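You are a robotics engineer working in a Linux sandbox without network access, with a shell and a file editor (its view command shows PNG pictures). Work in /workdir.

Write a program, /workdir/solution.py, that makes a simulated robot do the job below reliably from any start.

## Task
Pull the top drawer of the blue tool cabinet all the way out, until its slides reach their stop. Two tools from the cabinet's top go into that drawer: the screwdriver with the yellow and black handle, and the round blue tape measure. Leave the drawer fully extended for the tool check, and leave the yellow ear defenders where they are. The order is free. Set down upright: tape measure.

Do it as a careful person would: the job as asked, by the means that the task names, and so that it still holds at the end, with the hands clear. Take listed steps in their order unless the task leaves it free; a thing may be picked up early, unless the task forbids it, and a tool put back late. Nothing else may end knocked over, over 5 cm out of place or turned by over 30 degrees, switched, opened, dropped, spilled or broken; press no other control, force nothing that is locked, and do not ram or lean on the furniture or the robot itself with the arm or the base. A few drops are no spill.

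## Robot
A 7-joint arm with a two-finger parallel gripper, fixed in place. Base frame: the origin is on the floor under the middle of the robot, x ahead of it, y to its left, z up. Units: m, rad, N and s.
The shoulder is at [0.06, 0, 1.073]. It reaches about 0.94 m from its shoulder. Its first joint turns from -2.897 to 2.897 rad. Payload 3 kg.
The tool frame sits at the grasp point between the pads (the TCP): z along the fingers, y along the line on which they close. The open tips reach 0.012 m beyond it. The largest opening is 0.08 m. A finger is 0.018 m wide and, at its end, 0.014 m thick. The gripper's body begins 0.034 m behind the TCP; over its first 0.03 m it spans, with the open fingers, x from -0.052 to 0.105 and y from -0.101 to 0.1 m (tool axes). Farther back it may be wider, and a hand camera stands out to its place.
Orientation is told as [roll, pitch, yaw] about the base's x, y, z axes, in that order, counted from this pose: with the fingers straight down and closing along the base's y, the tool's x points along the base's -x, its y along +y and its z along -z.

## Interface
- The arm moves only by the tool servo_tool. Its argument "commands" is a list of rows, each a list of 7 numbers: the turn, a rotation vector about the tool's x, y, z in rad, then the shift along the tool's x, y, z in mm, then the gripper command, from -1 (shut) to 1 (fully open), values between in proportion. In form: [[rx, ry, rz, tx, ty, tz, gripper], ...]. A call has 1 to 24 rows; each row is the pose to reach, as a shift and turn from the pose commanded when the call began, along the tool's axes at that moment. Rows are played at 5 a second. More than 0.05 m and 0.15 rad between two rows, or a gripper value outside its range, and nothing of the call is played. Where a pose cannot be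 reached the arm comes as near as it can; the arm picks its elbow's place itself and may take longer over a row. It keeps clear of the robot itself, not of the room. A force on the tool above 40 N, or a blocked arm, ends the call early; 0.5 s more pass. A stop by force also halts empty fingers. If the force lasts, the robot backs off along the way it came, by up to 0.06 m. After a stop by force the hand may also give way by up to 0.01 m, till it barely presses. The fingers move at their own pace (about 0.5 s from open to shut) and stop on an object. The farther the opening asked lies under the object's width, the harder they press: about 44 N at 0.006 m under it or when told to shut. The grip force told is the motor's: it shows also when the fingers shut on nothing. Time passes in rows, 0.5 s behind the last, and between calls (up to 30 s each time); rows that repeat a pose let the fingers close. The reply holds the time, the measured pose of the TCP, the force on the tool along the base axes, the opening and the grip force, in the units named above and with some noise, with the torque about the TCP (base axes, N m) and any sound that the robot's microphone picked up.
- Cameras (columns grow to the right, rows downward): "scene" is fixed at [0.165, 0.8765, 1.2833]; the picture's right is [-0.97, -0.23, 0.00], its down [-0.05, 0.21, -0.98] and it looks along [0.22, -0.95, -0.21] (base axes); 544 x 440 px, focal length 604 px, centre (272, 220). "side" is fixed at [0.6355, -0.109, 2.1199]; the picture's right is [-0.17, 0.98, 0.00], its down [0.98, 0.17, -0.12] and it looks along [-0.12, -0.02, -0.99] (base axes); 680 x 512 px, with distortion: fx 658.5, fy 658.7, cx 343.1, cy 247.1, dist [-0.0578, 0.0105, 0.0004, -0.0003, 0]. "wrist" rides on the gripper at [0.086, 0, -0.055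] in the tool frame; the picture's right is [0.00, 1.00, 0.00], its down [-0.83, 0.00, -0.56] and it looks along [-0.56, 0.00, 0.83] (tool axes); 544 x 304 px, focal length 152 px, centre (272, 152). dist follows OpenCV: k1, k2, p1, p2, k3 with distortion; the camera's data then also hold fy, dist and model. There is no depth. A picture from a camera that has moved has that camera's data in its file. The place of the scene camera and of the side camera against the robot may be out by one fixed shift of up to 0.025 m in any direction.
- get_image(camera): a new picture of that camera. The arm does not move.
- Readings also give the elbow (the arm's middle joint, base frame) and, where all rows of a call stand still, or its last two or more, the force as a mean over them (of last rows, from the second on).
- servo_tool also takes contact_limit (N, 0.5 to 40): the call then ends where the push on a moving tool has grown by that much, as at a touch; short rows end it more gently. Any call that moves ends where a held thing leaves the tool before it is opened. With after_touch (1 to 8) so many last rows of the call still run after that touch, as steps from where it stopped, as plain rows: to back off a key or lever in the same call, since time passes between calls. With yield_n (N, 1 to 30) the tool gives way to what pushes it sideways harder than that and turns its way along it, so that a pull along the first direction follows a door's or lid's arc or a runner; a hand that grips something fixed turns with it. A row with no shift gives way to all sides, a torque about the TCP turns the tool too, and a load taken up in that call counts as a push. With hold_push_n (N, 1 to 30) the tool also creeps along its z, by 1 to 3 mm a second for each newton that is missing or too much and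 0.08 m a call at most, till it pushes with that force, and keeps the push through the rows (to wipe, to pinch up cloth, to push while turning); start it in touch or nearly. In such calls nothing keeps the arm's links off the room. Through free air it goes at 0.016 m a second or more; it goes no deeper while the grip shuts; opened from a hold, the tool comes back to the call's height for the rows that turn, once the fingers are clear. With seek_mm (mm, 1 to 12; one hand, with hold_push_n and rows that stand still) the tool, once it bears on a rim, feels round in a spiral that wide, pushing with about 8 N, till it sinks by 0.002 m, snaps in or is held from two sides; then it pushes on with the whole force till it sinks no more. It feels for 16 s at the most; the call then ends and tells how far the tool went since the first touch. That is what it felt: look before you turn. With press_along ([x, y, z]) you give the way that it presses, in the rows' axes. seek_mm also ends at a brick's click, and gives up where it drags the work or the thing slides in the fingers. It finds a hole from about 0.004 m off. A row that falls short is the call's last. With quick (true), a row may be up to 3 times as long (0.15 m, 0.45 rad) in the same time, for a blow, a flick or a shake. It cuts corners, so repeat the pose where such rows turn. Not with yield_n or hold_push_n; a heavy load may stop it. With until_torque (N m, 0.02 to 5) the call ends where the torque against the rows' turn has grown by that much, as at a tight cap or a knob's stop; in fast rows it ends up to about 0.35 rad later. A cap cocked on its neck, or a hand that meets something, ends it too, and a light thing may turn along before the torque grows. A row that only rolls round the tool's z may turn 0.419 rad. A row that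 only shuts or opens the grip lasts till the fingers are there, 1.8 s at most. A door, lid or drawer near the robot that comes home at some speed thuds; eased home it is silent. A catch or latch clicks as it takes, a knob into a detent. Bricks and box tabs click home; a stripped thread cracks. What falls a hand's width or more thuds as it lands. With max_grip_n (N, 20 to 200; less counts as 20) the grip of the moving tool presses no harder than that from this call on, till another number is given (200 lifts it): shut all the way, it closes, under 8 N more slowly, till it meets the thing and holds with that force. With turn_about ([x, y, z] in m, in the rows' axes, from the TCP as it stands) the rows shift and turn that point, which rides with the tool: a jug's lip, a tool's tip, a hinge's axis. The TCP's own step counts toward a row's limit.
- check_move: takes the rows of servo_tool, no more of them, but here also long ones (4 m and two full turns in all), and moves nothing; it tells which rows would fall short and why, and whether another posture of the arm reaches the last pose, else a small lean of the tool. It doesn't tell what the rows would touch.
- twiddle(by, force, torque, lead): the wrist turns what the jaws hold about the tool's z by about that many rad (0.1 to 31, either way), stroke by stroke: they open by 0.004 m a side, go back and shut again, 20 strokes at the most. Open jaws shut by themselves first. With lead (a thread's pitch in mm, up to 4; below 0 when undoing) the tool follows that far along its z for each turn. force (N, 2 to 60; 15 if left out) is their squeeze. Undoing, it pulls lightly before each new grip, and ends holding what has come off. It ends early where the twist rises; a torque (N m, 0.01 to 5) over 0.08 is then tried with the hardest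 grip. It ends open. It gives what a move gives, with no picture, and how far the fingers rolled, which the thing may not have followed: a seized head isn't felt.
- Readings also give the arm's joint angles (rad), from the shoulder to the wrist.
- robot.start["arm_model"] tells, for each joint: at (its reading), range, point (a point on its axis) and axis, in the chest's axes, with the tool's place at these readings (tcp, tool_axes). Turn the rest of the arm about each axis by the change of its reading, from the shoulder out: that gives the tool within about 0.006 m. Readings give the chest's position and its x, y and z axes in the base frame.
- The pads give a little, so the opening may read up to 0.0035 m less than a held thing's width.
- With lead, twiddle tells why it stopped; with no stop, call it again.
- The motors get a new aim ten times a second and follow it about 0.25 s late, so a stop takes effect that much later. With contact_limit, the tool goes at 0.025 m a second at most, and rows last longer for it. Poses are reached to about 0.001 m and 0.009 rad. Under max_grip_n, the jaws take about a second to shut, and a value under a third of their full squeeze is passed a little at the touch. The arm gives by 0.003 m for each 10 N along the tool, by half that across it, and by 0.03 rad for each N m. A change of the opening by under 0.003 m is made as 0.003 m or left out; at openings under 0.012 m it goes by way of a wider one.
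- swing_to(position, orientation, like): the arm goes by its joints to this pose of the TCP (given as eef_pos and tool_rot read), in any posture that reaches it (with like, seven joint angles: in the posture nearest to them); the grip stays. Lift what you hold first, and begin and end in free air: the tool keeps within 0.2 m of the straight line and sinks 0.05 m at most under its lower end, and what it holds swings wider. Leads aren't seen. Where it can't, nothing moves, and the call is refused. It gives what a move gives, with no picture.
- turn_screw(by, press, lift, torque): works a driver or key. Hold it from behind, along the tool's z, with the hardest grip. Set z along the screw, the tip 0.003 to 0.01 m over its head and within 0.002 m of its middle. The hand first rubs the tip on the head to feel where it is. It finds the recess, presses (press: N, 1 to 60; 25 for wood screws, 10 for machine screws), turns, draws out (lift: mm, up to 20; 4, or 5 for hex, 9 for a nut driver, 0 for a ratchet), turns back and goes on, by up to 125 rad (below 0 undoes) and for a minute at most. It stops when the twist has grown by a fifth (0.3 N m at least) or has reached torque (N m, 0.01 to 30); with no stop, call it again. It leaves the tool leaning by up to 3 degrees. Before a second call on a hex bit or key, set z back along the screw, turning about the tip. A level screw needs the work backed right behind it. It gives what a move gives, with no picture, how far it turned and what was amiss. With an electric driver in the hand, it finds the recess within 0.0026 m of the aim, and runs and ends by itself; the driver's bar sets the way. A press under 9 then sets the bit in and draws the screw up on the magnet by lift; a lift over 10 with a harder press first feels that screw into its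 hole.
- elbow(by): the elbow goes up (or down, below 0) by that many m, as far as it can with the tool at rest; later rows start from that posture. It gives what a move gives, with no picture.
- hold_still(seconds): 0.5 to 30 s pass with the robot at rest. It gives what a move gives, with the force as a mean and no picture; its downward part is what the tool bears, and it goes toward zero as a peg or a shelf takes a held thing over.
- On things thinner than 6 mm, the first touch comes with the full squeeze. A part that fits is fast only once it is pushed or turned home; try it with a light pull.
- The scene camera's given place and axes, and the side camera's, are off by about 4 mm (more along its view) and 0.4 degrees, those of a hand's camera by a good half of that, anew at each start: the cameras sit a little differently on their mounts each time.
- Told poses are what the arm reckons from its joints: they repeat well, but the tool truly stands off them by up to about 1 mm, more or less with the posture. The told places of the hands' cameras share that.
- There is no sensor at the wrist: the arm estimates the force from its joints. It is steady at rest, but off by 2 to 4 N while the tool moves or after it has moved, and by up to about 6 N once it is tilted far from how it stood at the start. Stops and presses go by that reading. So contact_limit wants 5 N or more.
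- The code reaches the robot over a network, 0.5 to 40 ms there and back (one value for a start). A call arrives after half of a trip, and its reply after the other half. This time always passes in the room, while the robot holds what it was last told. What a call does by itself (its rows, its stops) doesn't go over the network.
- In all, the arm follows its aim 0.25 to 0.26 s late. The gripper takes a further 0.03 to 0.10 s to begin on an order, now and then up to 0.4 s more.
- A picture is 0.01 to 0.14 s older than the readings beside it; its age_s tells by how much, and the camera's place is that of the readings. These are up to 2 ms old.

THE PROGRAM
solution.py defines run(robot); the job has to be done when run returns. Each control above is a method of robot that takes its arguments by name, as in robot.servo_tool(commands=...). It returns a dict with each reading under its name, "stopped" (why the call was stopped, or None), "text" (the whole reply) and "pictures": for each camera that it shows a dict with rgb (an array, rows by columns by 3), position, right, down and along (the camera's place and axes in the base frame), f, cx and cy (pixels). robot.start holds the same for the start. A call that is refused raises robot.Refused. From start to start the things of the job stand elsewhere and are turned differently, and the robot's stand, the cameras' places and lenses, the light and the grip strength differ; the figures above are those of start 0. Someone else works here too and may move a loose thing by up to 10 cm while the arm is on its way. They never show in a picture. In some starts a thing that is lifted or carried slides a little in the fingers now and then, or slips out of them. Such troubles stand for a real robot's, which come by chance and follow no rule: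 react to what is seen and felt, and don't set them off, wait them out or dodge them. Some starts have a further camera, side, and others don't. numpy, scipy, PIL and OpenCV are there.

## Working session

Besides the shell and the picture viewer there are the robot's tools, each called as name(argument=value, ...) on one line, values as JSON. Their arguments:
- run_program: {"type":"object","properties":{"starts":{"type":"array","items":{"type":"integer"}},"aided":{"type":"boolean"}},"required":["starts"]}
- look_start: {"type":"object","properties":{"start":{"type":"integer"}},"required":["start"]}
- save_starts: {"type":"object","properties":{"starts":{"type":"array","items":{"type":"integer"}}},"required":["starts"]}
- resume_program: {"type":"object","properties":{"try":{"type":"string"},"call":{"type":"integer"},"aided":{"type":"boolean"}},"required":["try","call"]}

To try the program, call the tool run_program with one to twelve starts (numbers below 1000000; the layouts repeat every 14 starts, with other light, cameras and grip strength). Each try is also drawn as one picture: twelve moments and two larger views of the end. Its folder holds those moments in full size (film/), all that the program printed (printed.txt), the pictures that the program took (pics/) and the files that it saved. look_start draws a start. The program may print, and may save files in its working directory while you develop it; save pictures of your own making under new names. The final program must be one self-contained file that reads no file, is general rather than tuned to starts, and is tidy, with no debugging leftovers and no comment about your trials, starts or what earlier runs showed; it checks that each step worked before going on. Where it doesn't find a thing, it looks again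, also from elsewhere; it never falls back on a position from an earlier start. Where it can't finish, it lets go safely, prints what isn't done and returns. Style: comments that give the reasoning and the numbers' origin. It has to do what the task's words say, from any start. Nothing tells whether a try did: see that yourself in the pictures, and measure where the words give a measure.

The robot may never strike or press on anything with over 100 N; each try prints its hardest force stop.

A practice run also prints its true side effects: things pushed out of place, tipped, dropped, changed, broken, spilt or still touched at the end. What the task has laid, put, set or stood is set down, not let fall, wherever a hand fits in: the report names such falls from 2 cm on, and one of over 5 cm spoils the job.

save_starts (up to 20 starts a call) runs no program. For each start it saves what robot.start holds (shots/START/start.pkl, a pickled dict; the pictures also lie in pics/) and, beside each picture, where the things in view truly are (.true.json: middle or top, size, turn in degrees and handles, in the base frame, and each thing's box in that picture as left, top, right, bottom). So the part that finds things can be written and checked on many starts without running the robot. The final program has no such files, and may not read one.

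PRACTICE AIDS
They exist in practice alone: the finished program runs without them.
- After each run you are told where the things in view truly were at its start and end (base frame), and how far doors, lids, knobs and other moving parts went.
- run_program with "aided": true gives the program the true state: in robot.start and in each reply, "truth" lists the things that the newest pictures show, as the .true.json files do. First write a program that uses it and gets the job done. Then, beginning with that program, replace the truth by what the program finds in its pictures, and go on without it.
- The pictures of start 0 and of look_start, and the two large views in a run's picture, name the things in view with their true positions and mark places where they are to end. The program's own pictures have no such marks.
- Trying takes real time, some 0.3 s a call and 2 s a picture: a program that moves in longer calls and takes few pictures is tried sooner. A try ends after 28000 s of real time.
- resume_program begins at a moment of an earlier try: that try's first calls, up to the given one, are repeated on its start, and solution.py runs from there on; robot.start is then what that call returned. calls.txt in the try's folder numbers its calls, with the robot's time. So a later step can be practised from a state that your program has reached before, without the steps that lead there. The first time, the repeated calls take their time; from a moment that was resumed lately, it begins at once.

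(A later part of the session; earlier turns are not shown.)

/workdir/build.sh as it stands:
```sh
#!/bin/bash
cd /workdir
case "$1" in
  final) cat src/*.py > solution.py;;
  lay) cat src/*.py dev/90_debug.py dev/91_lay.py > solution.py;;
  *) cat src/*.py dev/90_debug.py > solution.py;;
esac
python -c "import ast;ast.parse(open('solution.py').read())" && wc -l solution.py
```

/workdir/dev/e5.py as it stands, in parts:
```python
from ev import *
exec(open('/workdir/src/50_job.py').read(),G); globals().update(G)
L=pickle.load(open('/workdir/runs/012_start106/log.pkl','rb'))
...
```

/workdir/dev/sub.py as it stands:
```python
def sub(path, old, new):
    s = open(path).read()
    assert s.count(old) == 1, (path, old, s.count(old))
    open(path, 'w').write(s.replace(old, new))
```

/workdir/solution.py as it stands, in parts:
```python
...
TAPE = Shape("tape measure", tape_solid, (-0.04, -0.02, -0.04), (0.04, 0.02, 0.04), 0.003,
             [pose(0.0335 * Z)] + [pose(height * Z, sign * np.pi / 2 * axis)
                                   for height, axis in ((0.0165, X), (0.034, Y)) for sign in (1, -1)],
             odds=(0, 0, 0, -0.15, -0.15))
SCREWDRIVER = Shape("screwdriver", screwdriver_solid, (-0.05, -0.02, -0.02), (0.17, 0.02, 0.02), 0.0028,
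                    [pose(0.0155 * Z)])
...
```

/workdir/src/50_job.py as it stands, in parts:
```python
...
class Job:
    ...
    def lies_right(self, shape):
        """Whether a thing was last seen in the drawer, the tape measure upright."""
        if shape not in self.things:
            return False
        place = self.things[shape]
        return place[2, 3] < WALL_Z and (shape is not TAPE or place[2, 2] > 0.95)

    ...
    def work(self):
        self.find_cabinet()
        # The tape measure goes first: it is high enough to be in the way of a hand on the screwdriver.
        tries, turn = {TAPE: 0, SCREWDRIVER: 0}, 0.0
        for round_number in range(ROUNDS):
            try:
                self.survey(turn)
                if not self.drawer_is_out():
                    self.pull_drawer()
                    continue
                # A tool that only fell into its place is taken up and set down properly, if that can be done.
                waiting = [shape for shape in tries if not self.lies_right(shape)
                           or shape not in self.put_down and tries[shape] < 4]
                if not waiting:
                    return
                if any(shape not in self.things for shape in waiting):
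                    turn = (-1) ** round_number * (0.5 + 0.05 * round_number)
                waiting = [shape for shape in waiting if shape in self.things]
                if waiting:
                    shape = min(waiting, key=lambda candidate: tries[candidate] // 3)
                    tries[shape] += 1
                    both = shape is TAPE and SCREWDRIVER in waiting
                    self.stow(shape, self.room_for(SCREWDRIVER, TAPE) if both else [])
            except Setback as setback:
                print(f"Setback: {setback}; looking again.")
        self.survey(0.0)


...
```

```bash
cd /workdir && cat src/20_see.py; cat dev/90_debug.py
```

```text
# ---------------------------------------------------------------- pictures

# Colour classes, then two plain measures: log brightness, and blue less red.
BLUE, BROWN, YELLOW, ORANGE, STEEL, DARK, GREY, PALE, ANY, LIGHT, BLUENESS = range(11)


def finger_corners(opening, side):
    """Corners of one finger in the tool frame: 14 mm thick at the tip, 27 at the root."""
    return np.array([[x * half, side * (opening / 2 + y * thick), z]
                     for z, half, thick in ((0.0125, 0.009, 0.014), (-0.006, 0.009, 0.015),
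                                            (-0.022, 0.010, 0.027), (-0.040, 0.011, 0.027))
                     for x in (-1, 1) for y in (0, 1)])


class View:
    """A wrist picture as evidence per colour class: 1 for, -1 against, 0 not seen.

    mount is the camera's shift from its told place, along its own axes.
    """

    def __init__(self, picture, tool, opening, mount=(0, 0, 0)):
        self.tool = tool
        self.axes = np.array([picture["right"], picture["down"], picture["along"]], float)
        self.origin = np.add(picture["position"], mount @ self.axes)
        self.focal = np.array([picture["f"], picture.get("fy", picture["f"])])
        self.centre = np.array([picture["cx"], picture["cy"]]) - 0.5
        rgb = np.ascontiguousarray(picture["rgb"])
        if "dist" in picture:
            matrix = np.eye(3)
            matrix[:2, :2], matrix[:2, 2] = np.diag(self.focal), self.centre
            rgb = cv2.undistort(rgb, matrix, np.array(picture["dist"], float))
        self.evidence = self._evidence(rgb)
        self.evidence[self._hidden(rgb.shape[:2], opening), :LIGHT] = 0

    @staticmethod
    def _evidence(rgb):
        # Logarithms of colour ratios do not depend on the brightness. Counted from the
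        # grey mat, log(red / blue) is about 0.2 on the tools' brown-black rubber, over
        # 0.7 on yellow and orange, and under -0.5 on the blue paint and plastic.
        smooth = cv2.GaussianBlur(rgb.astype(np.float32), (0, 0), 0.7) + 6
        red, green, blue = np.moveaxis(np.log(smooth), -1, 0)
        warm, greenish, light = red - blue, green - (red + blue) / 2, smooth.mean(-1)
        mat = (abs(warm) < 0.2) & (abs(greenish) < 0.08) & (light < 110)
        level = np.median(light)
        if mat.any():
            warm, greenish = warm - np.median(warm[mat]), greenish - np.median(greenish[mat])
            level = np.median(light[mat])
        around = cv2.medianBlur(np.clip(light, 1, 255).astype(np.uint8), 15).astype(np.float32)
        strong = ramp(warm, 0.40, 0.65)
        # Red exceeds green by about a fifth on yellow and by over half on orange.
        yellow = ramp(red - green, 0.42, 0.30)
        classes = {BLUE: ramp(-warm, 0.10, 0.40) * ramp(-warm / 2 - greenish, 0.0, 0.12),
                   BROWN: ramp(warm, 0.05, 0.14) * (1 - strong),
                   YELLOW: strong * yellow,
                   ORANGE: strong * (1 - yellow),
                   STEEL: ramp(abs(np.log((light + 10) / (around + 10))), 0.09, 0.30),
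                   DARK: ramp(light / level, 0.85, 0.55),
                   GREY: ramp(abs(warm), 0.22, 0.10) * ramp(greenish, 0.13, 0.07),
                   PALE: ramp(light / level, 1.2, 1.7) * ramp(abs(warm), 0.30, 0.15)}
        evidence = np.zeros(warm.shape + (BLUENESS + 1,), np.float32)
        for colour, share in classes.items():
            evidence[..., colour] = 2 * share - 1
        evidence[..., LIGHT] = np.log(light)
        evidence[..., BLUENESS] = -warm * light / level
        return evidence

    def _hidden(self, size, opening):
        """The pixels behind the fingers and the gripper's body, and the border."""
        hidden = np.ones(size, np.uint8)
        hidden[1:-1, 1:-1] = 0
        body = lattice([-0.03, 0.03], [-0.1, 0.1], [-0.036, -0.05])
        for corners in (finger_corners(opening, -1), finger_corners(opening, 1), body):
            pixels = self.project(apply(self.tool, corners))[0]
            cv2.fillConvexPoly(hidden, cv2.convexHull(pixels.round().astype(np.int32)), 1)
        return cv2.dilate(hidden, np.ones((3, 3), np.uint8)) > 0

    def without(self, points):
        """The same view with a thing that is accounted for blanked out."""
        pixels, depth = self.project(points)
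        covered = np.zeros(self.evidence.shape[:2], np.uint8)
        if (depth > 0.02).all():
            outline = cv2.convexHull(pixels.round().astype(np.int32))
            cv2.polylines(cv2.fillConvexPoly(covered, outline, 1), [outline], True, 1, 5)
        rest = copy.copy(self)
        rest.evidence = self.evidence * (covered == 0)[..., None]
        return rest

    def project(self, points):
        local = (points - self.origin) @ self.axes.T
        depth = local[..., 2]
        return local[..., :2] / np.maximum(depth, 1e-3)[..., None] * self.focal + self.centre, depth

    def read(self, points, colour):
        """The evidence for a colour (one, or one per point) where the points appear."""
        pixels, depth = self.project(points)
        rows, columns, _ = self.evidence.shape
        x = np.clip(pixels[..., 0], 0, columns - 1.001)
        y = np.clip(pixels[..., 1], 0, rows - 1.001)
        i, j = y.astype(int), x.astype(int)
        y, x, seen = y - i, x - j, self.evidence
        upper = seen[i, j, colour] * (1 - x) + seen[i, j + 1, colour] * x
        lower = seen[i + 1, j, colour] * (1 - x) + seen[i + 1, j + 1, colour] * x
        return (upper * (1 - y) + lower * y) * (depth > 0.01)


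def camera_mount(view, opening):
    """How far the camera sits off its told place, from where it sees the fingers.

    The told place is only good to some millimetres, which would go into every grasp.
    The dark pads have sharp edges against the pale metal; these are given in mm by
    their ends (outward from the pad's face, along the finger) and a step to their pale side.
    """
    edges = [((9.0, -5.0), (9.0, 7.5), (0.9, 0)), ((1.0, -6.0), (5.0, -6.0), (0, -0.9)),
             ((7.5, -6.8), (3.0, -11.3), (0.6, -0.6))]
    pale, dark = (np.vstack([np.linspace(a, b, 8) + sign * np.array(step) for a, b, step in edges]) / 1000
                  for sign in (1, -1))
    # The jaws' middle lies 0.8 mm beside the told TCP.
    pale, dark = (apply(view.tool, np.array([(0.009, side * (opening / 2 + y) - 0.0008, z)
                                             for side in (-1, 1) for y, z in points]))
                  for points in (pale, dark))
    mount = np.zeros(3)
    for step, count in ((0.001, 6), (0.0002, 5)):
        mounts = mount + lattice(*[np.arange(-count, count + 1) * step] * 3) * (1, 1, 2)
        shifts = (mounts @ view.axes)[:, None]
        contrast = view.read(pale - shifts, LIGHT) - view.read(dark - shifts, LIGHT)
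        mount = mounts[np.argmax(np.tanh(contrast).sum(1))]
    return mount


# ---------------------------------------------------------------- the loose things

Surface = namedtuple("Surface", "points normals colours")


class Shape:
    """A thing as coloured surface points, coarse for searching and fine for fitting.

    solid(x, y, z) gives the distance to the surface (below 0 inside) and the colour;
    rests lists how the thing can lie, as poses over a floor at height 0, and odds
    what is added to the match of each when they are compared.
    """

    def __init__(self, name, solid, low, high, spacing, rests, odds=(0,)):
        self.name, self.solid, self.rests, self.odds = name, solid, np.array(rests), odds
        self.fine, self.coarse = (self._sample(solid, low, high, s) for s in (spacing, 3.3 * spacing))

    @staticmethod
    def _sample(solid, low, high, spacing):
        # A lattice set askew spreads the points evenly over flat faces and their edges.
        middle, reach = np.add(low, high) / 2, length(np.subtract(high, low)) / 2
        grid = apply(pose(middle, (0.4, 0.7, 0.2)), lattice(*[np.arange(-reach, reach, spacing)] * 3))
        grid = grid[abs(solid(*grid.T)[0]) < spacing / 2]
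        slope = np.stack([solid(*(grid + d).T)[0] - solid(*(grid - d).T)[0] for d in 3e-4 * np.eye(3)], -1)
        normals = slope / np.maximum(length(slope), 1e-9)[:, None]
        points = grid - solid(*grid.T)[0][:, None] * normals
        return Surface(points, normals, solid(*points.T)[1])


def tape_solid(x, y, z):
    """A round case on a flat foot, with a blue disc on each face and a blue lock button.

    The origin is the discs' centre. A belt clip covers part of one disc and a
    label part of the other.
    """
    radius = np.hypot(x, z)
    outline = np.minimum(radius - 0.035, np.maximum(abs(x - 0.002) - 0.032, z))
    case = np.maximum.reduce([outline, -z - 0.0335, abs(y) - 0.0155])
    button = np.sqrt((x - 0.019) ** 2 + y ** 2 + (z - 0.025) ** 2) - 0.010
    disc = (radius < 0.0275) & (abs(y) > 0.012)
    covered = np.where(y > 0, abs(x) < 0.011, (abs(x) < 0.020) & (abs(z) < 0.012))
    colour = np.select([disc & covered, disc | (button < case)], [ANY, BLUE], BROWN)
    return np.minimum(case, button), colour


def screwdriver_solid(x, y, z):
    """Yellow butt, dark grip, yellow collar, steel shaft; the origin is mid-grip."""
    radius = np.interp(x, [-0.047, -0.040, -0.030, 0.0, 0.020, 0.032, 0.045, 0.058],
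                       [0.008, 0.014, 0.0165, 0.0165, 0.0145, 0.012, 0.013, 0.011])
    handle = np.maximum(np.hypot(y, z) - radius, abs(x - 0.0055) - 0.0525)
    shaft = np.maximum(np.hypot(y, z) - 0.003, abs(x - 0.11) - 0.057)
    return np.minimum(handle, shaft), np.select([x > 0.059, abs(x) < 0.0315], [STEEL, BROWN], YELLOW)


def defenders_solid(x, y, z):
    """Two yellow cups, cushion to cushion, and the dark headband lying beside them."""
    cups = (np.sqrt(((abs(x) - 0.026) / 0.037) ** 2 + (y / 0.050) ** 2 + (z / 0.041) ** 2) - 1) * 0.04
    band = np.maximum.reduce([abs(np.hypot(x, y - 0.088) - 0.050) - 0.006, abs(z + 0.022) - 0.018, 0.07 - y])
    return np.minimum(cups, band), np.select([band < cups, abs(x) > 0.027], [DARK, YELLOW], ANY)


# The tape measure's first rest is upright; after a fall it may lie on a face or, rarely, on an
# end. Being round, it looks much the same on an end as upright, so an end needs a clear lead.
TAPE = Shape("tape measure", tape_solid, (-0.04, -0.02, -0.04), (0.04, 0.02, 0.04), 0.003,
             [pose(0.0335 * Z)] + [pose(height * Z, sign * np.pi / 2 * axis)
                                   for height, axis in ((0.0165, X), (0.034, Y)) for sign in (1, -1)],
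             odds=(0, 0, 0, -0.15, -0.15))
SCREWDRIVER = Shape("screwdriver", screwdriver_solid, (-0.05, -0.02, -0.02), (0.17, 0.02, 0.02), 0.0028,
                    [pose(0.0155 * Z)])
DEFENDERS = Shape("ear defenders", defenders_solid, (-0.07, -0.06, -0.05), (0.07, 0.15, 0.05), 0.007,
                  [pose(0.041 * Z)])

Sighting = namedtuple("Sighting", "pose match")


def agreement(surface, poses, views):
    """The evidence summed over a thing's image, and that image's size: (view, pose, colour)."""
    points = apply(poses, surface.points)
    normals = surface.normals @ np.swapaxes(poses[..., :3, :3], -1, -2)
    members = surface.colours[:, None] == np.setdiff1d(surface.colours, ANY)
    sums, sizes = [], []
    for view in views:
        rays = view.origin - points
        area = np.maximum((normals * rays).sum(-1), 0) / length(rays) ** 3
        sums.append((area * view.read(points, surface.colours)) @ members)
        sizes.append(area @ members)
    return np.array(sums), np.array(sizes)


def match_of(sums, sizes):
    """From -1 to 1. Each colour counts alike, so a thing must show all of its colours."""
    scale = sizes.sum(-1, keepdims=True)
    return ((sums / scale).sum(0) / ((sizes / scale).sum(0) + 1e-3)).mean(-1)


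def fit(shape, start, views):
    """Slide and turn a first guess on its floor until it covers the most agreeing pixels.

    A turn of 1 rad is weighed like a shift of 0.04 m, about the size of the things.
    """
    scale = agreement(shape.fine, start, views)[1].sum(-1, keepdims=True)
    moves, best, step = lattice(*[(0, -1, 1)] * 3), start, 0.005
    for _ in range(40):
        poses = shifted(turned(best, moves * Z * step / 0.04), moves * (X + Y) * step)
        sums, sizes = agreement(shape.fine, poses, views)
        index = np.argmax((sums.sum(-1) / scale).sum(0))
        best, match = poses[index], match_of(sums, sizes)[index]
        if index == 0:
            step /= 2
            if step < 0.0003:
                break
    return Sighting(best, match)


def is_gone(shape, place, view):
    """Whether a view looks down on the place where a thing was, and shows nothing like it there."""
    ray = view.origin - place[:3, 3]
    return ray[2] > 0.3 * length(ray) and match_of(*agreement(shape.coarse, place, [view])) < -0.35


def search(shape, frame, floor, views):
    """The best fit of a thing that rests anywhere on a floor of the cabinet."""
    spots = apply(frame, spots_on(floor, 0.01))
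    near = lattice([-0.03, -0.015, 0, 0.015, 0.03], [-0.03, -0.015, 0, 0.015, 0.03], [0.005])
    colours = np.intersect1d(shape.coarse.colours, [BLUE, BROWN, YELLOW])
    bulk = shape.coarse.points[np.isin(shape.coarse.colours, colours)]
    yaws = np.arange(0, 2 * np.pi, np.pi / 8)[:, None] * Z

    def overhangs(poses):
        # Something coloured on the workshop's floor, seen past the rim, must not pass for a tool at the edge.
        places = apply(np.linalg.inv(frame) @ poses, bulk)[..., :2]
        return abs(places - np.clip(places, floor.low, floor.high)).max((-1, -2)) > 0.012

    sightings = []
    for rest, odds in zip(shape.rests, shape.odds):
        # Only spots with all of the thing's hues nearby are worth trying.
        probes = (spots + rest[:3, 3])[:, None] + near
        shares = [sum(np.maximum(view.read(probes, c), 0).mean(-1) for view in views) for c in colours]
        likely = spots[np.argsort(-np.prod(np.add(shares, 0.01), 0))[:400]]
        poses = (pose(likely[:, None], yaws) @ rest).reshape(-1, 4, 4)
        scores = match_of(*agreement(shape.coarse, poses, views)) - 2 * overhangs(poses)
        for _ in range(3):
            start = poses[np.argmax(scores)]
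            found = fit(shape, start, views)
            found = found._replace(match=-1.0) if overhangs(found.pose) else found
            sightings.append((found.match + odds, found))
            shift, turn = difference(start, poses)
            scores[(length(shift) < 0.03) & (length(turn) < 0.8)] = -1
            if scores.max() < -0.2:
                break
    return max(sightings, key=lambda rated: rated[0])[1]


# ---------------------------------------------------------------- the cabinet

def guess_cabinet(views, robot_at):
    """Coarse search of a top view for a grey rectangle with a blue outline."""
    cell, axis = 0.01, np.arange(-1.5, 1.5, 0.01)
    ground = lattice(axis, axis, [RIM_Z]).reshape(len(axis), len(axis), 3)
    blue, grey = (np.clip(sum(view.read(ground, c) for view in views), -1, 1).astype(np.float32)
                  for c in (BLUE, GREY))
    # The rim is narrower than a cell and the yaw is tried in steps, so the blue is widened.
    blue = np.maximum(cv2.dilate(blue, np.ones((3, 3), np.uint8)), -0.3)
    offsets = lattice(*[np.arange(-42, 43) * cell] * 2, [0])
    best = (-np.inf, None)
    for yaw in np.arange(0, np.pi, np.pi / 45):
        u, v, _ = abs(apply(pose(turn=-yaw * Z), offsets)).T
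        edge = np.maximum(u - DEPTH / 2, v - WIDTH / 2).reshape(85, 85)
        score = sum(cv2.filter2D(image, -1, (mask / mask.sum()).astype(np.float32))
                    for image, mask in ((blue, abs(edge + RIM / 2) < cell / 2), (grey, edge < -0.02)))
        index = np.unravel_index(np.argmax(score), score.shape)
        if score[index] > best[0]:
            best = (score[index], pose(ground[index] * (1, 1, 0), yaw * Z))
    # Of the two long sides, the front is the one with the pale pull; the robot's side
    # of the cabinet decides where the pictures do not.
    frames = [best[1] @ pose(turn=flip * Z) @ pose(DEPTH / 2 * X) for flip in (0, np.pi)]
    pull = lattice([PULL_OUT / 2], np.linspace(-0.25, 0.25, 21), [FRONT_Z])
    return max(frames, key=lambda frame: np.sign((robot_at - best[1][:3, 3]) @ frame[:3, 0]) / 2
               + np.mean([view.read(apply(frame, pull), PALE) for view in views]))


def fit_cabinet(frame, views):
    """Fit the frame to the rim's inner edge. Also gives the share of each side that was seen."""
    middle = np.array([-DEPTH / 2, 0, 0])
    sides = [(sign * axis, distance, half) for sign in (1, -1)
             for axis, distance, half in ((X, DEPTH / 2, WIDTH / 2), (Y, WIDTH / 2, DEPTH / 2))]
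    for reach in (0.04, 0.02, 0.01):
        offsets = np.arange(-reach, reach, 0.0005)
        rows, seen = [], np.zeros((4, 40), bool)
        for view, (number, (outward, distance, half)) in itertools.product(views, enumerate(sides)):
            line = (middle + (distance - RIM) * outward + RIM_Z * Z
                    + np.linspace(0.02 - half, half - 0.02, 40)[:, None] * np.cross(Z, outward))
            rays = line - apply(np.linalg.inv(frame), view.origin[None])
            # Seen from inside, the blue goes on down the rim's dim inner face, so the edge
            # may show anywhere on that face: half of it is taken off, half is doubt.
            face = np.maximum(rays @ outward / abs(rays[:, 2]), 0) * (RIM_Z - MAT_Z) / 2
            pixel = length(rays) ** 2 / abs(rays[:, 2]) / view.focal[0]
            points = apply(frame, line[:, None] + (offsets - face[:, None])[..., None] * outward)
            step = np.minimum(pixel, 0.004)[:, None, None] * (frame[:3, :3] @ outward)
            rise = view.read(points + step, BLUENESS) - view.read(points - step, BLUENESS)
            rise *= (view.read(points + step, BLUE) > 0) & (view.read(points - 2.5 * step, GREY) > 0)
            good = rise.max(1) > 0.15
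            seen[number] |= good
            rows.append(np.column_stack([np.tile(outward[:2], (40, 1)), np.cross(Z, line - middle) @ outward,
                                         offsets[rise.argmax(1)], 0.001 + pixel / 2 + face])[good])
        slopes, misses, doubts = np.hsplit(np.vstack(rows), [3, 4])
        weights = doubts ** -2
        for _ in range(8):
            # Outliers (things in front of the rim) lose their weight; what is not seen stays put.
            change = np.linalg.solve((slopes * weights).T @ slopes + 1e3 * np.eye(3), (slopes * weights).T @ misses)
            weights = 1 / (doubts ** 2 + (slopes @ change - misses) ** 2)
        u, v, yaw = change[:, 0]
        frame = frame @ pose(middle + (u, v, 0), yaw * Z) @ pose(-middle)
    return frame, seen.mean(1)


def drawer_extension(frame, views, earlier):
    """How far the drawer is out: where its blue front ends and its pale pull begins.

    Where no view shows that edge, the earlier measure stands.
    """
    places = np.arange(-0.03, TRAVEL + 0.06, 0.001)
    points = apply(frame, lattice(places, np.linspace(-0.27, 0.27, 28), [FRONT_Z - 0.002]))
    edges = []
    for view in views:
        blue, pale = (view.read(points, colour).reshape(len(places), -1) for colour in (BLUE, PALE))
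        shown = (blue != 0).sum(1) + 4
        blue, pale = blue.sum(1) / shown, pale.sum(1) / shown
        edges.append([(blue[i - 6:i].mean() - blue[i:i + 6].mean()) / 2 + pale[i + 4:i + 28].mean()
                      for i in range(10, len(places) - 28)])
    # The blue edge and the pale pull add up to 1 each. A missing pull counts against, which
    # keeps the edge of the cabinet's own blue face under a half.
    if np.max(edges) < 0.55:
        return earlier
    return np.clip(places[10 + np.argmax((np.maximum(edges, 0) ** 2).sum(0))] - 0.0005, 0, TRAVEL)


DRAWER_CELLS = lattice(np.arange(1, 89) * 0.004, np.arange(-74, 75) * 0.004, [FLOOR_Z])


def drawer_contents(frame, extension, views, earlier):
    """Which cells of the open drawer's floor are taken; a cell that no view shows stays as it was.

    A cell is taken if, at some height, a view has a colour or steel there and none the bare liner.
    """
    taken = np.zeros(len(DRAWER_CELLS), bool)
    for height in (0.026, 0.015, 0.005):
        points, marked, free = DRAWER_CELLS + height * Z, False, False
        for view in views:
            eye = apply(np.linalg.inv(frame), view.origin[None])[0]
            rim, front, wall = (points + (eye - points) * (z - points[0, 2]) / (eye[2] - points[0, 2])
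                                for z in (RIM_Z, FRONT_Z, WALL_Z))
            gaps = np.min([rim[:, 0], extension - FRONT_THICK - front[:, 0], INSIDE_V - abs(wall[:, 1])], 0)
            marks = np.max([view.read(apply(frame, points), c) for c in (BLUE, YELLOW, ORANGE, STEEL)], 0)
            marked |= (gaps > 0.008) & (marks > 0)
            free |= (gaps > 0.008) & (marks < -0.3)
        taken |= marked & ~free
    # Grain makes specks; even a bare shaft covers 25 cells.
    labels = ndimage.label(taken.reshape(88, -1), np.ones((3, 3)))[0]
    taken = (labels > 0) & (np.bincount(labels.ravel())[labels] >= 20)
    # Blackened tips and dark grips hardly show against the liner: they add 8 mm all round.
    return ndimage.binary_dilation(taken, np.ones((5, 5))).ravel() | earlier & ~(marked | free)


# ---- development logging
import pickle, time
np.set_printoptions(precision=3, suppress=True, linewidth=220)
_run, _LOG, _J = run, [], []
_print, _F = print, open('dbg.txt', 'w')
def print(*a, **k):
    _print(*a, file=_F, flush=True)
    if str(a[0]).startswith(('Done', 'Not done', 'Stopped')): _print(*a)
def _uv(T):
    d = np.linalg.inv(_J[0].frame if _J[0].frame is not None else np.eye(4)) @ T
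    return np.r_[d[:3, 3], np.arctan2(d[1, 0], d[0, 0])].round(4).tolist()
def _wrap(cls, name, after):
    f = getattr(cls, name)
    def g(self, *a, **k):
        r = f(self, *a, **k); after(self, r, *a, **k); return r
    setattr(cls, name, g)
_wrap(Job, '__init__', lambda s, r, *a: (_J.append(s), print('mount', s.mount * 1000)))
def _pic(s, r):
    _LOG.append(dict(truth=_TR[0], picture=r, tool=s.tool, opening=s.opening, mount=_J[0].mount, frame=_J[0].frame, things={k.name: v for k, v in _J[0].things.items()}))
_wrap(Arm, 'picture', _pic)
_N, _TR = [0], [None]
_call0 = Arm._call
def _call1(self, control, **k):
    _N[0] += 1
    try: r = _call0(self, control, **k)
    except Setback as e: print('  #%d refused' % _N[0], str(e)[:300]); raise
    if r.get('truth'):
        _TR[:] = [r['truth']]
        if self.jaws == 0:
            for t in (r['truth']['things'] if isinstance(r['truth'], dict) else r['truth']):
                if t['name'] in ('tape measure', 'flat screwdriver') and np.linalg.norm(np.array(t['centre']) - self.tool[:3, 3]) < 0.09 and 'pictures' in r and r['pictures']:
                    T = self.tool if 'eef_pos' not in r else pose(r['eef_pos'], Rotation.from_euler("xyz", r["tool_rot"]).as_rotvec()) @ DOWN
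                    print('     #%d true in hand' % _N[0], t['name'], apply(np.linalg.inv(T), np.array([t['centre']] + t.get('handles', []))).ravel() * 1000, {k: v for k, v in t.items() if k not in ('name', 'centre', 'handles', 'box', 'size', 'boxes')})
    if r.get('stopped'): print('  #%d stopped: %s | at %s F %s open %s' % (_N[0], str(r['stopped'])[:110], r['eef_pos'], r['force'], r['opening']))
    if r.get('sound') or 'thud' in r['text']: print('  #%d SOUND' % _N[0], r['text'][-200:])
    if 'commands' in k and 'eef_pos' not in r and not r['text'].startswith('every row'): print('  check:', r['text'][:300])
    return r
Arm._call = _call1
_wrap(Arm, 'swing', lambda s, r, t, j: print('  #%d swing' % _N[0], s.joints, 'off %.2f' % abs(s.joints - j).max()))
_wrap(Job, 'draw', lambda s, r, *a, **k: print('  #%d drawn to %.4f' % (_N[0], s.extension), s.arm.joints, s.arm.opening))
_wrap(Arm, 'feel', lambda s, r, t, **k: print('  #%d feel left %.4f' % (_N[0], r), k, s.joints))
_wrap(Arm, 'set_jaws', lambda s, r, *o: o[-1] == 0 and print('  #%d shut' % _N[0], s.opening))
_wrap(Job, 'find_cabinet', lambda s, r: print('cabinet', s.frame[:2, 3], np.degrees(np.arctan2(s.frame[1, 0], s.frame[0, 0])).round(2)))
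_wrap(Job, 'survey', lambda s, r, t: print('#%d survey ext %.4f' % (_N[0], s.extension), s.frame[:2, 3], {k.name: (v[:3, 3].round(3).tolist(), round(float(np.degrees(np.arctan2(v[1, 0], v[0, 0]))))) for k, v in s.things.items()}, 'contents', s.contents.sum(), 'cpu %.0f' % time.process_time()))
def _app(s, r, shape, res):
    p, g = r; rel = np.linalg.inv(s.things[shape]) @ g
    print('  #%d approach' % _N[0], shape.name, s.things[shape][:3, 3], 'corr', difference(p.path[2], g)[0] * 1000, np.degrees(difference(p.path[2], g)[1][2]).round(1), 'dir', rel[:3, 2], 'at', rel[:3, 3] * 1000, 'lift %.2f' % (p.path[3][2, 3] - p.path[2][2, 3]), 'w %.3f cost %.1f tilt %.0f/%.0f' % (p.grip.width, p.cost, np.degrees(np.arccos(-g[2, 2] - 1e-9)), np.degrees(np.arccos(-p.path[-1][2, 2] - 1e-9))), 'from', _uv(s.things[shape]), 'goal', _uv(p.path[-1] @ p.held))
_wrap(Job, 'approach', _app)
_fit0, _search0, _IN, _S = fit, search, [], []
_wrap(Job, 'find_things', lambda s, r, v: (print('    search', _S), _S.clear()))
def fit(shape, *a, **k):
    r = _fit0(shape, *a, **k)
    if not _IN: print('    fit', shape.name, '%.2f' % r.match)
    return r
def search(shape, *a):
    _IN.append(1); r = _search0(shape, *a); _IN.pop(); _S.append('%s %.2f%s' % (shape.name[:4], r.match, '' if r.pose[2, 2] > 0.5 else ' LYING' if abs(r.pose[2, 1]) > 0.5 else ' ONEND')); return r
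def run(robot):
    try: _run(robot)
    finally: pickle.dump(_LOG, open('log.pkl', 'wb'))
```

```bash
cd /workdir && ls runs | tail -8 && cut -c1-260 runs/032_start2024/dbg.txt | grep -v swing | head -80
```

```text
031_start2034
031_start2035
031_start2036
031_start2037
032_start2017
032_start2018
032_start2022
032_start2024
mount [-1.   0.2 -0.4]
    search ['ear  0.62', 'scre 0.80', 'tape 0.42']
cabinet [0.54 0.35] 179.92
#12 survey ext 0.0000 [0.54 0.35] {'ear defenders': ([0.738, 0.448, 1.001], 23), 'screwdriver': ([0.574, 0.099, 0.975], 90), 'tape measure': ([0.679, 0.176, 0.993], -145)} contents 13112 cpu 5
  #17 feel left 0.0007 {} [ 0.988  0.478  0.012  2.246 -2.108  1.356  1.211]
  #18 shut 0.024
  #19 drawn to 0.1776 [ 1.178  0.374  0.223  2.463 -1.772  1.592  1.248] 0.024
#29 survey ext 0.1745 [0.54 0.35] {'ear defenders': ([0.738, 0.448, 1.001], 23), 'screwdriver': ([0.574, 0.099, 0.975], 90), 'tape measure': ([0.679, 0.176, 0.993], -145)} contents 13112 cpu 7
  #34 feel left 0.0003 {} [ 1.173  0.244 -0.168  2.189  0.061  0.714 -0.611]
  #35 shut 0.054
  #36 drawn to 0.3114 [ 1.299  0.093 -0.054  2.402  0.     0.649 -0.325] 0.054
  #37 stopped: stopped in row 13: the force on the tool changed by as much as was asked; the commanded pose now lies on the r | at [0.1579, 0.4698, 0.9166] F [1.0, -1.6, 0.4] open 0.054
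  #37 feel left 0.0220 {'limit': 12, 'expected': 0.021} [ 1.349  0.052  0.017  2.456 -0.009  0.637 -0.197]
  #37 drawn to 0.3730 [ 1.349  0.052  0.017  2.456 -0.009  0.637 -0.197] 0.054
    search ['ear  0.56', 'scre -0.11', 'scre 0.78', 'tape -1.00', 'tape 0.44']
#53 survey ext 0.3745 [0.54 0.35] {'ear defenders': ([0.738, 0.449, 1.001], 23), 'screwdriver': ([0.574, 0.098, 0.975], 90), 'tape measure': ([0.679, 0.176, 0.993], -145)} contents 1777 cpu 16
    fit tape measure 0.73
  #59 approach tape measure [0.679 0.177 0.993] corr [-0.16  1.04  0.  ] -1.8 dir [-0.561 -0.237 -0.793] at [5.607 2.371 7.934] lift 0.04 w 0.032 cost 10.7 tilt 38/38 from [-0.1396, 0.1726, 0.9935, 0.5895] goal [0.2701, -0.0746, 0.8855, -3.1401]
  #61 feel left 0.0010 {} [ 0.323  0.216 -0.091  2.098  1.009  0.539  1.578]
  #62 shut 0.0321
  #67 stopped: stopped in row 7: the force on the tool changed by as much as was asked; the commanded pose now lies on the ro | at [0.2759, 0.4253, 0.8934] F [-0.4, -1.3, -2.0] open 0.0321
  #67 feel left 0.0250 {'expected': 0.028} [0.654 0.302 0.279 2.185 0.48  1.138 0.625]
    search ['ear  0.53', 'scre -0.11', 'scre 0.77', 'tape 0.46', 'tape 0.05']
#83 survey ext 0.3735 [0.54 0.35] {'ear defenders': ([0.739, 0.45, 1.001], 22), 'screwdriver': ([0.574, 0.099, 0.975], 90), 'tape measure': ([0.268, 0.423, 0.885], 0)} contents 1757 cpu 30
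    fit screwdriver 0.80
  #89 approach screwdriver [0.574 0.101 0.975] corr [0.126 1.547 0.   ] -0.9 dir [-0.259  0.116 -0.959] at [ 8.071 -0.925  7.672] lift 0.04 w 0.032 cost 58.7 tilt 16/15 from [-0.0344, 0.2495, 0.9755, -1.5855] goal [0.1051, -0.1497, 0.8675, 0.0009]
  #91 feel left 0.0009 {} [ 0.154  0.141  0.124  2.1   -0.258  1.107 -1.157]
  #92 shut 0.0335
  #93 stopped: stopped in row 3: the held thing left the tool; the commanded pose is now the measured one | at [0.5751, 0.1091, 1.023] F [-0.9, -1.0, 0.1] open 0.0
Setback: the arm did not get where it was sent (stopped in row 3: the held thing left the tool; the commanded pose is now the measured one); looking again.
    search ['ear  0.56', 'scre -0.11', 'scre 0.76', 'tape 0.46', 'tape 0.06']
#109 survey ext 0.3745 [0.54 0.35] {'ear defenders': ([0.738, 0.449, 1.001], 23), 'screwdriver': ([0.569, 0.094, 0.975], 91), 'tape measure': ([0.268, 0.423, 0.886], 0)} contents 1743 cpu 40
    fit screwdriver 0.77
  #115 approach screwdriver [0.569 0.097 0.975] corr [0.063 2.182 0.   ] -0.4 dir [-0.259  0.116 -0.959] at [ 8.071 -0.925  7.672] lift 0.04 w 0.032 cost 59.2 tilt 16/15 from [-0.0293, 0.2536, 0.9755, -1.5541] goal [0.1051, -0.1645, 0.8675, 0.0011]
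  #117 feel left 0.0008 {} [-0.024  0.124  0.304  2.131 -0.293  1.091 -1.159]
  #118 shut 0.0335
  #119 stopped: stopped in row 3: the held thing left the tool; the commanded pose is now the measured one | at [0.57, 0.1046, 1.0238] F [-1.2, 0.6, -0.9] open 0.0
Setback: the arm did not get where it was sent (stopped in row 3: the held thing left the tool; the commanded pose is now the measured one); looking again.
    search ['ear  0.58', 'scre -0.12', 'scre 0.77', 'tape 0.44', 'tape 0.02']
#135 survey ext 0.3745 [0.54  0.349] {'ear defenders': ([0.738, 0.448, 1.001], 23), 'screwdriver': ([0.576, 0.093, 0.975], 96), 'tape measure': ([0.268, 0.423, 0.885], 0)} contents 1760 cpu 51
    fit screwdriver 0.68
  #141 approach screwdriver [0.576 0.093 0.975] corr [-0.769  0.558  0.   ] -0.9 dir [-0.295  0.417 -0.86 ] at [-9.639 -3.333  6.878] lift 0.04 w 0.032 cost 23.1 tilt 31/30 from [-0.0357, 0.2568, 0.9755, -1.4748] goal [0.1051, -0.1495, 0.8675, 0.0002]
  #143 feel left 0.0007 {} [ 0.407  0.319 -0.176  1.848 -0.188  1.461 -0.66 ]
  #144 shut 0.0405
Setback: the screwdriver is not between the jaws; looking again.
    search ['ear  0.54', 'scre -0.11', 'scre 0.77', 'tape 0.46', 'tape 0.02']
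#160 survey ext 0.3735 [0.54  0.349] {'ear defenders': ([0.738, 0.449, 1.001], 23), 'screwdriver': ([0.58, 0.09, 0.975], 78), 'tape measure': ([0.268, 0.423, 0.885], 0)} contents 1747 cpu 62
    fit screwdriver 0.82
  #166 approach screwdriver [0.58  0.091 0.975] corr [0.442 1.196 0.   ] -0.4 dir [ 0.295  0.417 -0.86 ] at [17.639 -3.333  6.878] lift 0.04 w 0.032 cost 23.1 tilt 31/30 from [-0.0399, 0.2581, 0.9755, -1.782] goal [0.1501, -0.1497, 0.8675, -0.2621]
  #168 feel left 0.0008 {} [ 0.492  0.29  -0.461  1.939  0.534  1.36   0.862]
  #169 shut 0.0354
  #173 stopped: stopped in row 8: the held thing left the tool; the commanded pose is now the measured one | at [0.3748, 0.5041, 0.9054] F [-0.5, -0.8, 0.5] open 0.0
Setback: the arm did not get where it was sent (stopped in row 8: the held thing left the tool; the commanded pose is now the measured one); looking again.
    search ['ear  0.56', 'scre 0.76', 'scre -0.04', 'tape 0.44', 'tape -0.12 LYING']
#189 survey ext 0.3735 [0.54  0.349] {'ear defenders': ([0.738, 0.448, 1.001], 23), 'screwdriver': ([0.39, 0.492, 0.867], 151), 'tape measure': ([0.268, 0.423, 0.885], -1)} contents 1731 cpu 74
Not done: the screwdriver fell into the drawer and could not be taken up to be set down.
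```

```bash
cd /workdir && cat > /tmp/e.py <<'EOF'
import sys; sys.path.insert(0, 'dev')
from sub import sub
sub('src/50_job.py', """        tries, turn = {TAPE: 0, SCREWDRIVER: 0}, 0.0
""", """        tries, retakes, turn = {TAPE: 0, SCREWDRIVER: 0}, {TAPE: 0, SCREWDRIVER: 0}, 0.0
""")
sub('src/50_job.py', "or shape not in self.put_down and tries[shape] < 4]", "or shape not in self.put_down and retakes[shape] < 5]")
sub('src/50_job.py', """                    tries[shape] += 1
""", """                    tries[shape] += 1
                    retakes[shape] += self.lies_right(shape)
""")
EOF
python /tmp/e.py && ./build.sh final && awk 'length>120' solution.py; grep -n "pickle\|open(\|truth" solution.py; python -m pyflakes solution.py 2>&1 | head; cp solution.py final_v3.py; diff final_v2.py final_v3.py | head -150
```

```text
1349 solution.py
python3.13: No module named pyflakes
271c271
<         self.name, self.rests, self.odds = name, np.array(rests), odds
---
>         self.name, self.solid, self.rests, self.odds = name, solid, np.array(rests), odds
751,752c751,753
< # middles: where the hand may aim; raises: how far short of that the TCP may stop. The best come first.
< Grip = namedtuple("Grip", "turns width opening middles raises")
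---
> # middles: where the hand may aim; raises: how far short of that the TCP may stop; skews: how far
> # off square the jaws may come, seen from above. The best come first.
> Grip = namedtuple("Grip", "turns width opening middles raises skews", defaults=[(0,)])
755c756
< BY_FACES = Grip([0 * Z, np.pi * Z], 0.032, 0.062, [0 * X], [0.010, 0.016])
---
> BY_FACES = Grip([0 * Z, np.pi * Z], 0.032, 0.062, [0 * X], [0.010, 0.016, 0.022], [0, 0.2, -0.2, 0.4, -0.4])
758a760,761
> # Over a screwdriver that lies crosswise at the end of the arm's reach, only a hand set askew can lean outward.
> BY_HANDLE_ASKEW = BY_HANDLE._replace(opening=FULL_OPENING, skews=np.outer([0.3, 0.45, 0.6, 0.75], [1, -1]).ravel())
901c904
<     def grasps(self, scene, thing, grip, rest):
---
>     def grasps(self, scene, shape, thing, grip, rest):
904,905c907,908
<         The hand may pitch freely about the jaws' line. For reach or room it may also
<         roll a little, and then the thing rolls along as the jaws shut.
---
>         The hand may pitch freely about the jaws' line. For reach or room it may also roll
>         a little or come askew, and then the thing turns along as the jaws shut.
907,908c910,911
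<         turn, middle, pitch, roll, rise = lattice(range(2), range(len(grip.middles)), np.arange(48) * np.pi / 24,
<                                                   np.arange(-3, 4) * 0.12, grip.raises).T
---
>         turn, middle, pitch, roll, rise, skew = lattice(range(2), range(len(grip.middles)), np.arange(48) * np.pi / 24,
>                                                         np.arange(-3, 4) * 0.12, grip.raises, grip.skews).T
912c915,916
<         poses, holds = thing @ across @ pose(turn=roll[:, None] * X) @ fingers, across @ fingers
---
>         poses = turned(thing @ across, skew[:, None] * Z) @ pose(turn=roll[:, None] * X) @ fingers
>         holds = across @ fingers
916c920,921
<                  + 3 * abs(roll) + 25 * roll ** 2 + 30 * length(middles - middles[0]) + 120 * (rise - rise[0]))
---
>                  + 3 * abs(roll) + 25 * roll ** 2 + 8 * abs(skew)
>                  + 30 * length(middles - middles[0]) + 120 * (rise - rise[0]))
918,920c923,935
<         poses, holds, costs, load = poses[best], holds[best], costs[best], hand(grip.opening, grip.width)
<         costs = costs + 4 * shy(scene.room(apply(poses, load[:, :3]), load[:, 3]), 0.0015, 0.015)
<         best = cheapest(costs + 40 * np.maximum(self.overreach(poses)[0], 0), 50)
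---
>         poses, holds, costs, skew = poses[best], holds[best], costs[best], skew[best]
>         load, spread = hand(grip.opening, grip.width), hand(grip.opening)
>         costs += 4 * shy(scene.room(apply(poses, load[:, :3]), load[:, 3]), 0.0015, 0.015)
>         # The open hand has to fit round the thing, and the thing's turn must not bring more of it up against others.
>         around = np.moveaxis(apply(np.linalg.inv(thing) @ poses, spread[:, :3]), -1, 0)
>         costs += 2 * shy((shape.solid(*around)[0] - spread[:, 3]).min(-1), 0.001, 0.004)
>         squared = poses @ np.linalg.inv(holds)
>         before, half_way, after = (ramp(scene.distance(apply(place, shape.coarse.points)), 0.008, 0).sum(-1)
>                                    for place in (thing, between(thing, squared, 0.5), squared))
>         costs += (skew != 0) * shy(before - np.maximum(half_way, after), -2, 0)
>         # 0.04 m beyond its reach in comfort, the arm is straight.
>         excess = np.maximum(self.overreach(poses)[0], 0)
>         best = cheapest(costs + 40 * excess + 4 * shy(-excess, -0.04, -0.02), 50)
952c967,968
<         grips = [(BY_FACES, 0), (BY_ENDS, 5), (BY_FOOT, 5)] if shape is TAPE else [(BY_HANDLE, 0)]
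---
>         grips = ([(BY_FACES, 0), (BY_ENDS, 5), (BY_FOOT, 5)] if shape is TAPE
>                  else [(BY_HANDLE, 0), (BY_HANDLE_ASKEW, 3)])
964c980
<         joints, grasps, helds, costs = self.grasps(scene, thing, grip, rest)
---
>         joints, grasps, helds, costs = self.grasps(scene, shape, thing, grip, rest)
987,988c1003,1008
<         climb = floor.height - (MAT_Z if thing[2, 3] > MAT_Z else FLOOR_Z)
<         lifted, over = self.raised(grasps[g], lifts + max(climb, 0)), self.raised(places, lifts + max(-climb, 0))
---
>         in_drawer = thing[2, 3] < MAT_Z
>         climb = floor.height - (FLOOR_Z if in_drawer else MAT_Z)
>         # What has fallen close under the cabinet's face is drawn clear of it while it is lifted.
>         clearance = apply(scene.inverse @ thing, shape.coarse.points)[:, 0].min()
>         drawn = shifted(grasps[g], in_drawer * max(0.018 - clearance, 0) * scene.frame[:3, 0])
>         lifted, over = self.raised(drawn, lifts + max(climb, 0)), self.raised(places, lifts + max(-climb, 0))
1235c1255
<             self.set_down(grasp)
---
>             self.set_down(shifted(way[0], (grasp[2, 3] - way[0][2, 3]) * Z))
1283,1284c1303,1308
<         return missing + [f"the {shape.name} is not {'upright ' * (shape is TAPE)}in the drawer"
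<                           for shape in (TAPE, SCREWDRIVER) if not self.lies_right(shape)]
---
>         for shape in (TAPE, SCREWDRIVER):
>             if not self.lies_right(shape):
>                 missing.append(f"the {shape.name} is not {'upright ' * (shape is TAPE)}in the drawer")
>             elif shape not in self.put_down:
>                 missing.append(f"the {shape.name} fell into the drawer and could not be taken up to be set down")
>         return missing
1289c1313
<         tries, turn = {TAPE: 0, SCREWDRIVER: 0}, 0.0
---
>         tries, retakes, turn = {TAPE: 0, SCREWDRIVER: 0}, {TAPE: 0, SCREWDRIVER: 0}, 0.0
1298c1322
<                            or shape not in self.put_down and tries[shape] < 4]
---
>                            or shape not in self.put_down and retakes[shape] < 5]
1306a1331
>                     retakes[shape] += self.lies_right(shape)
```

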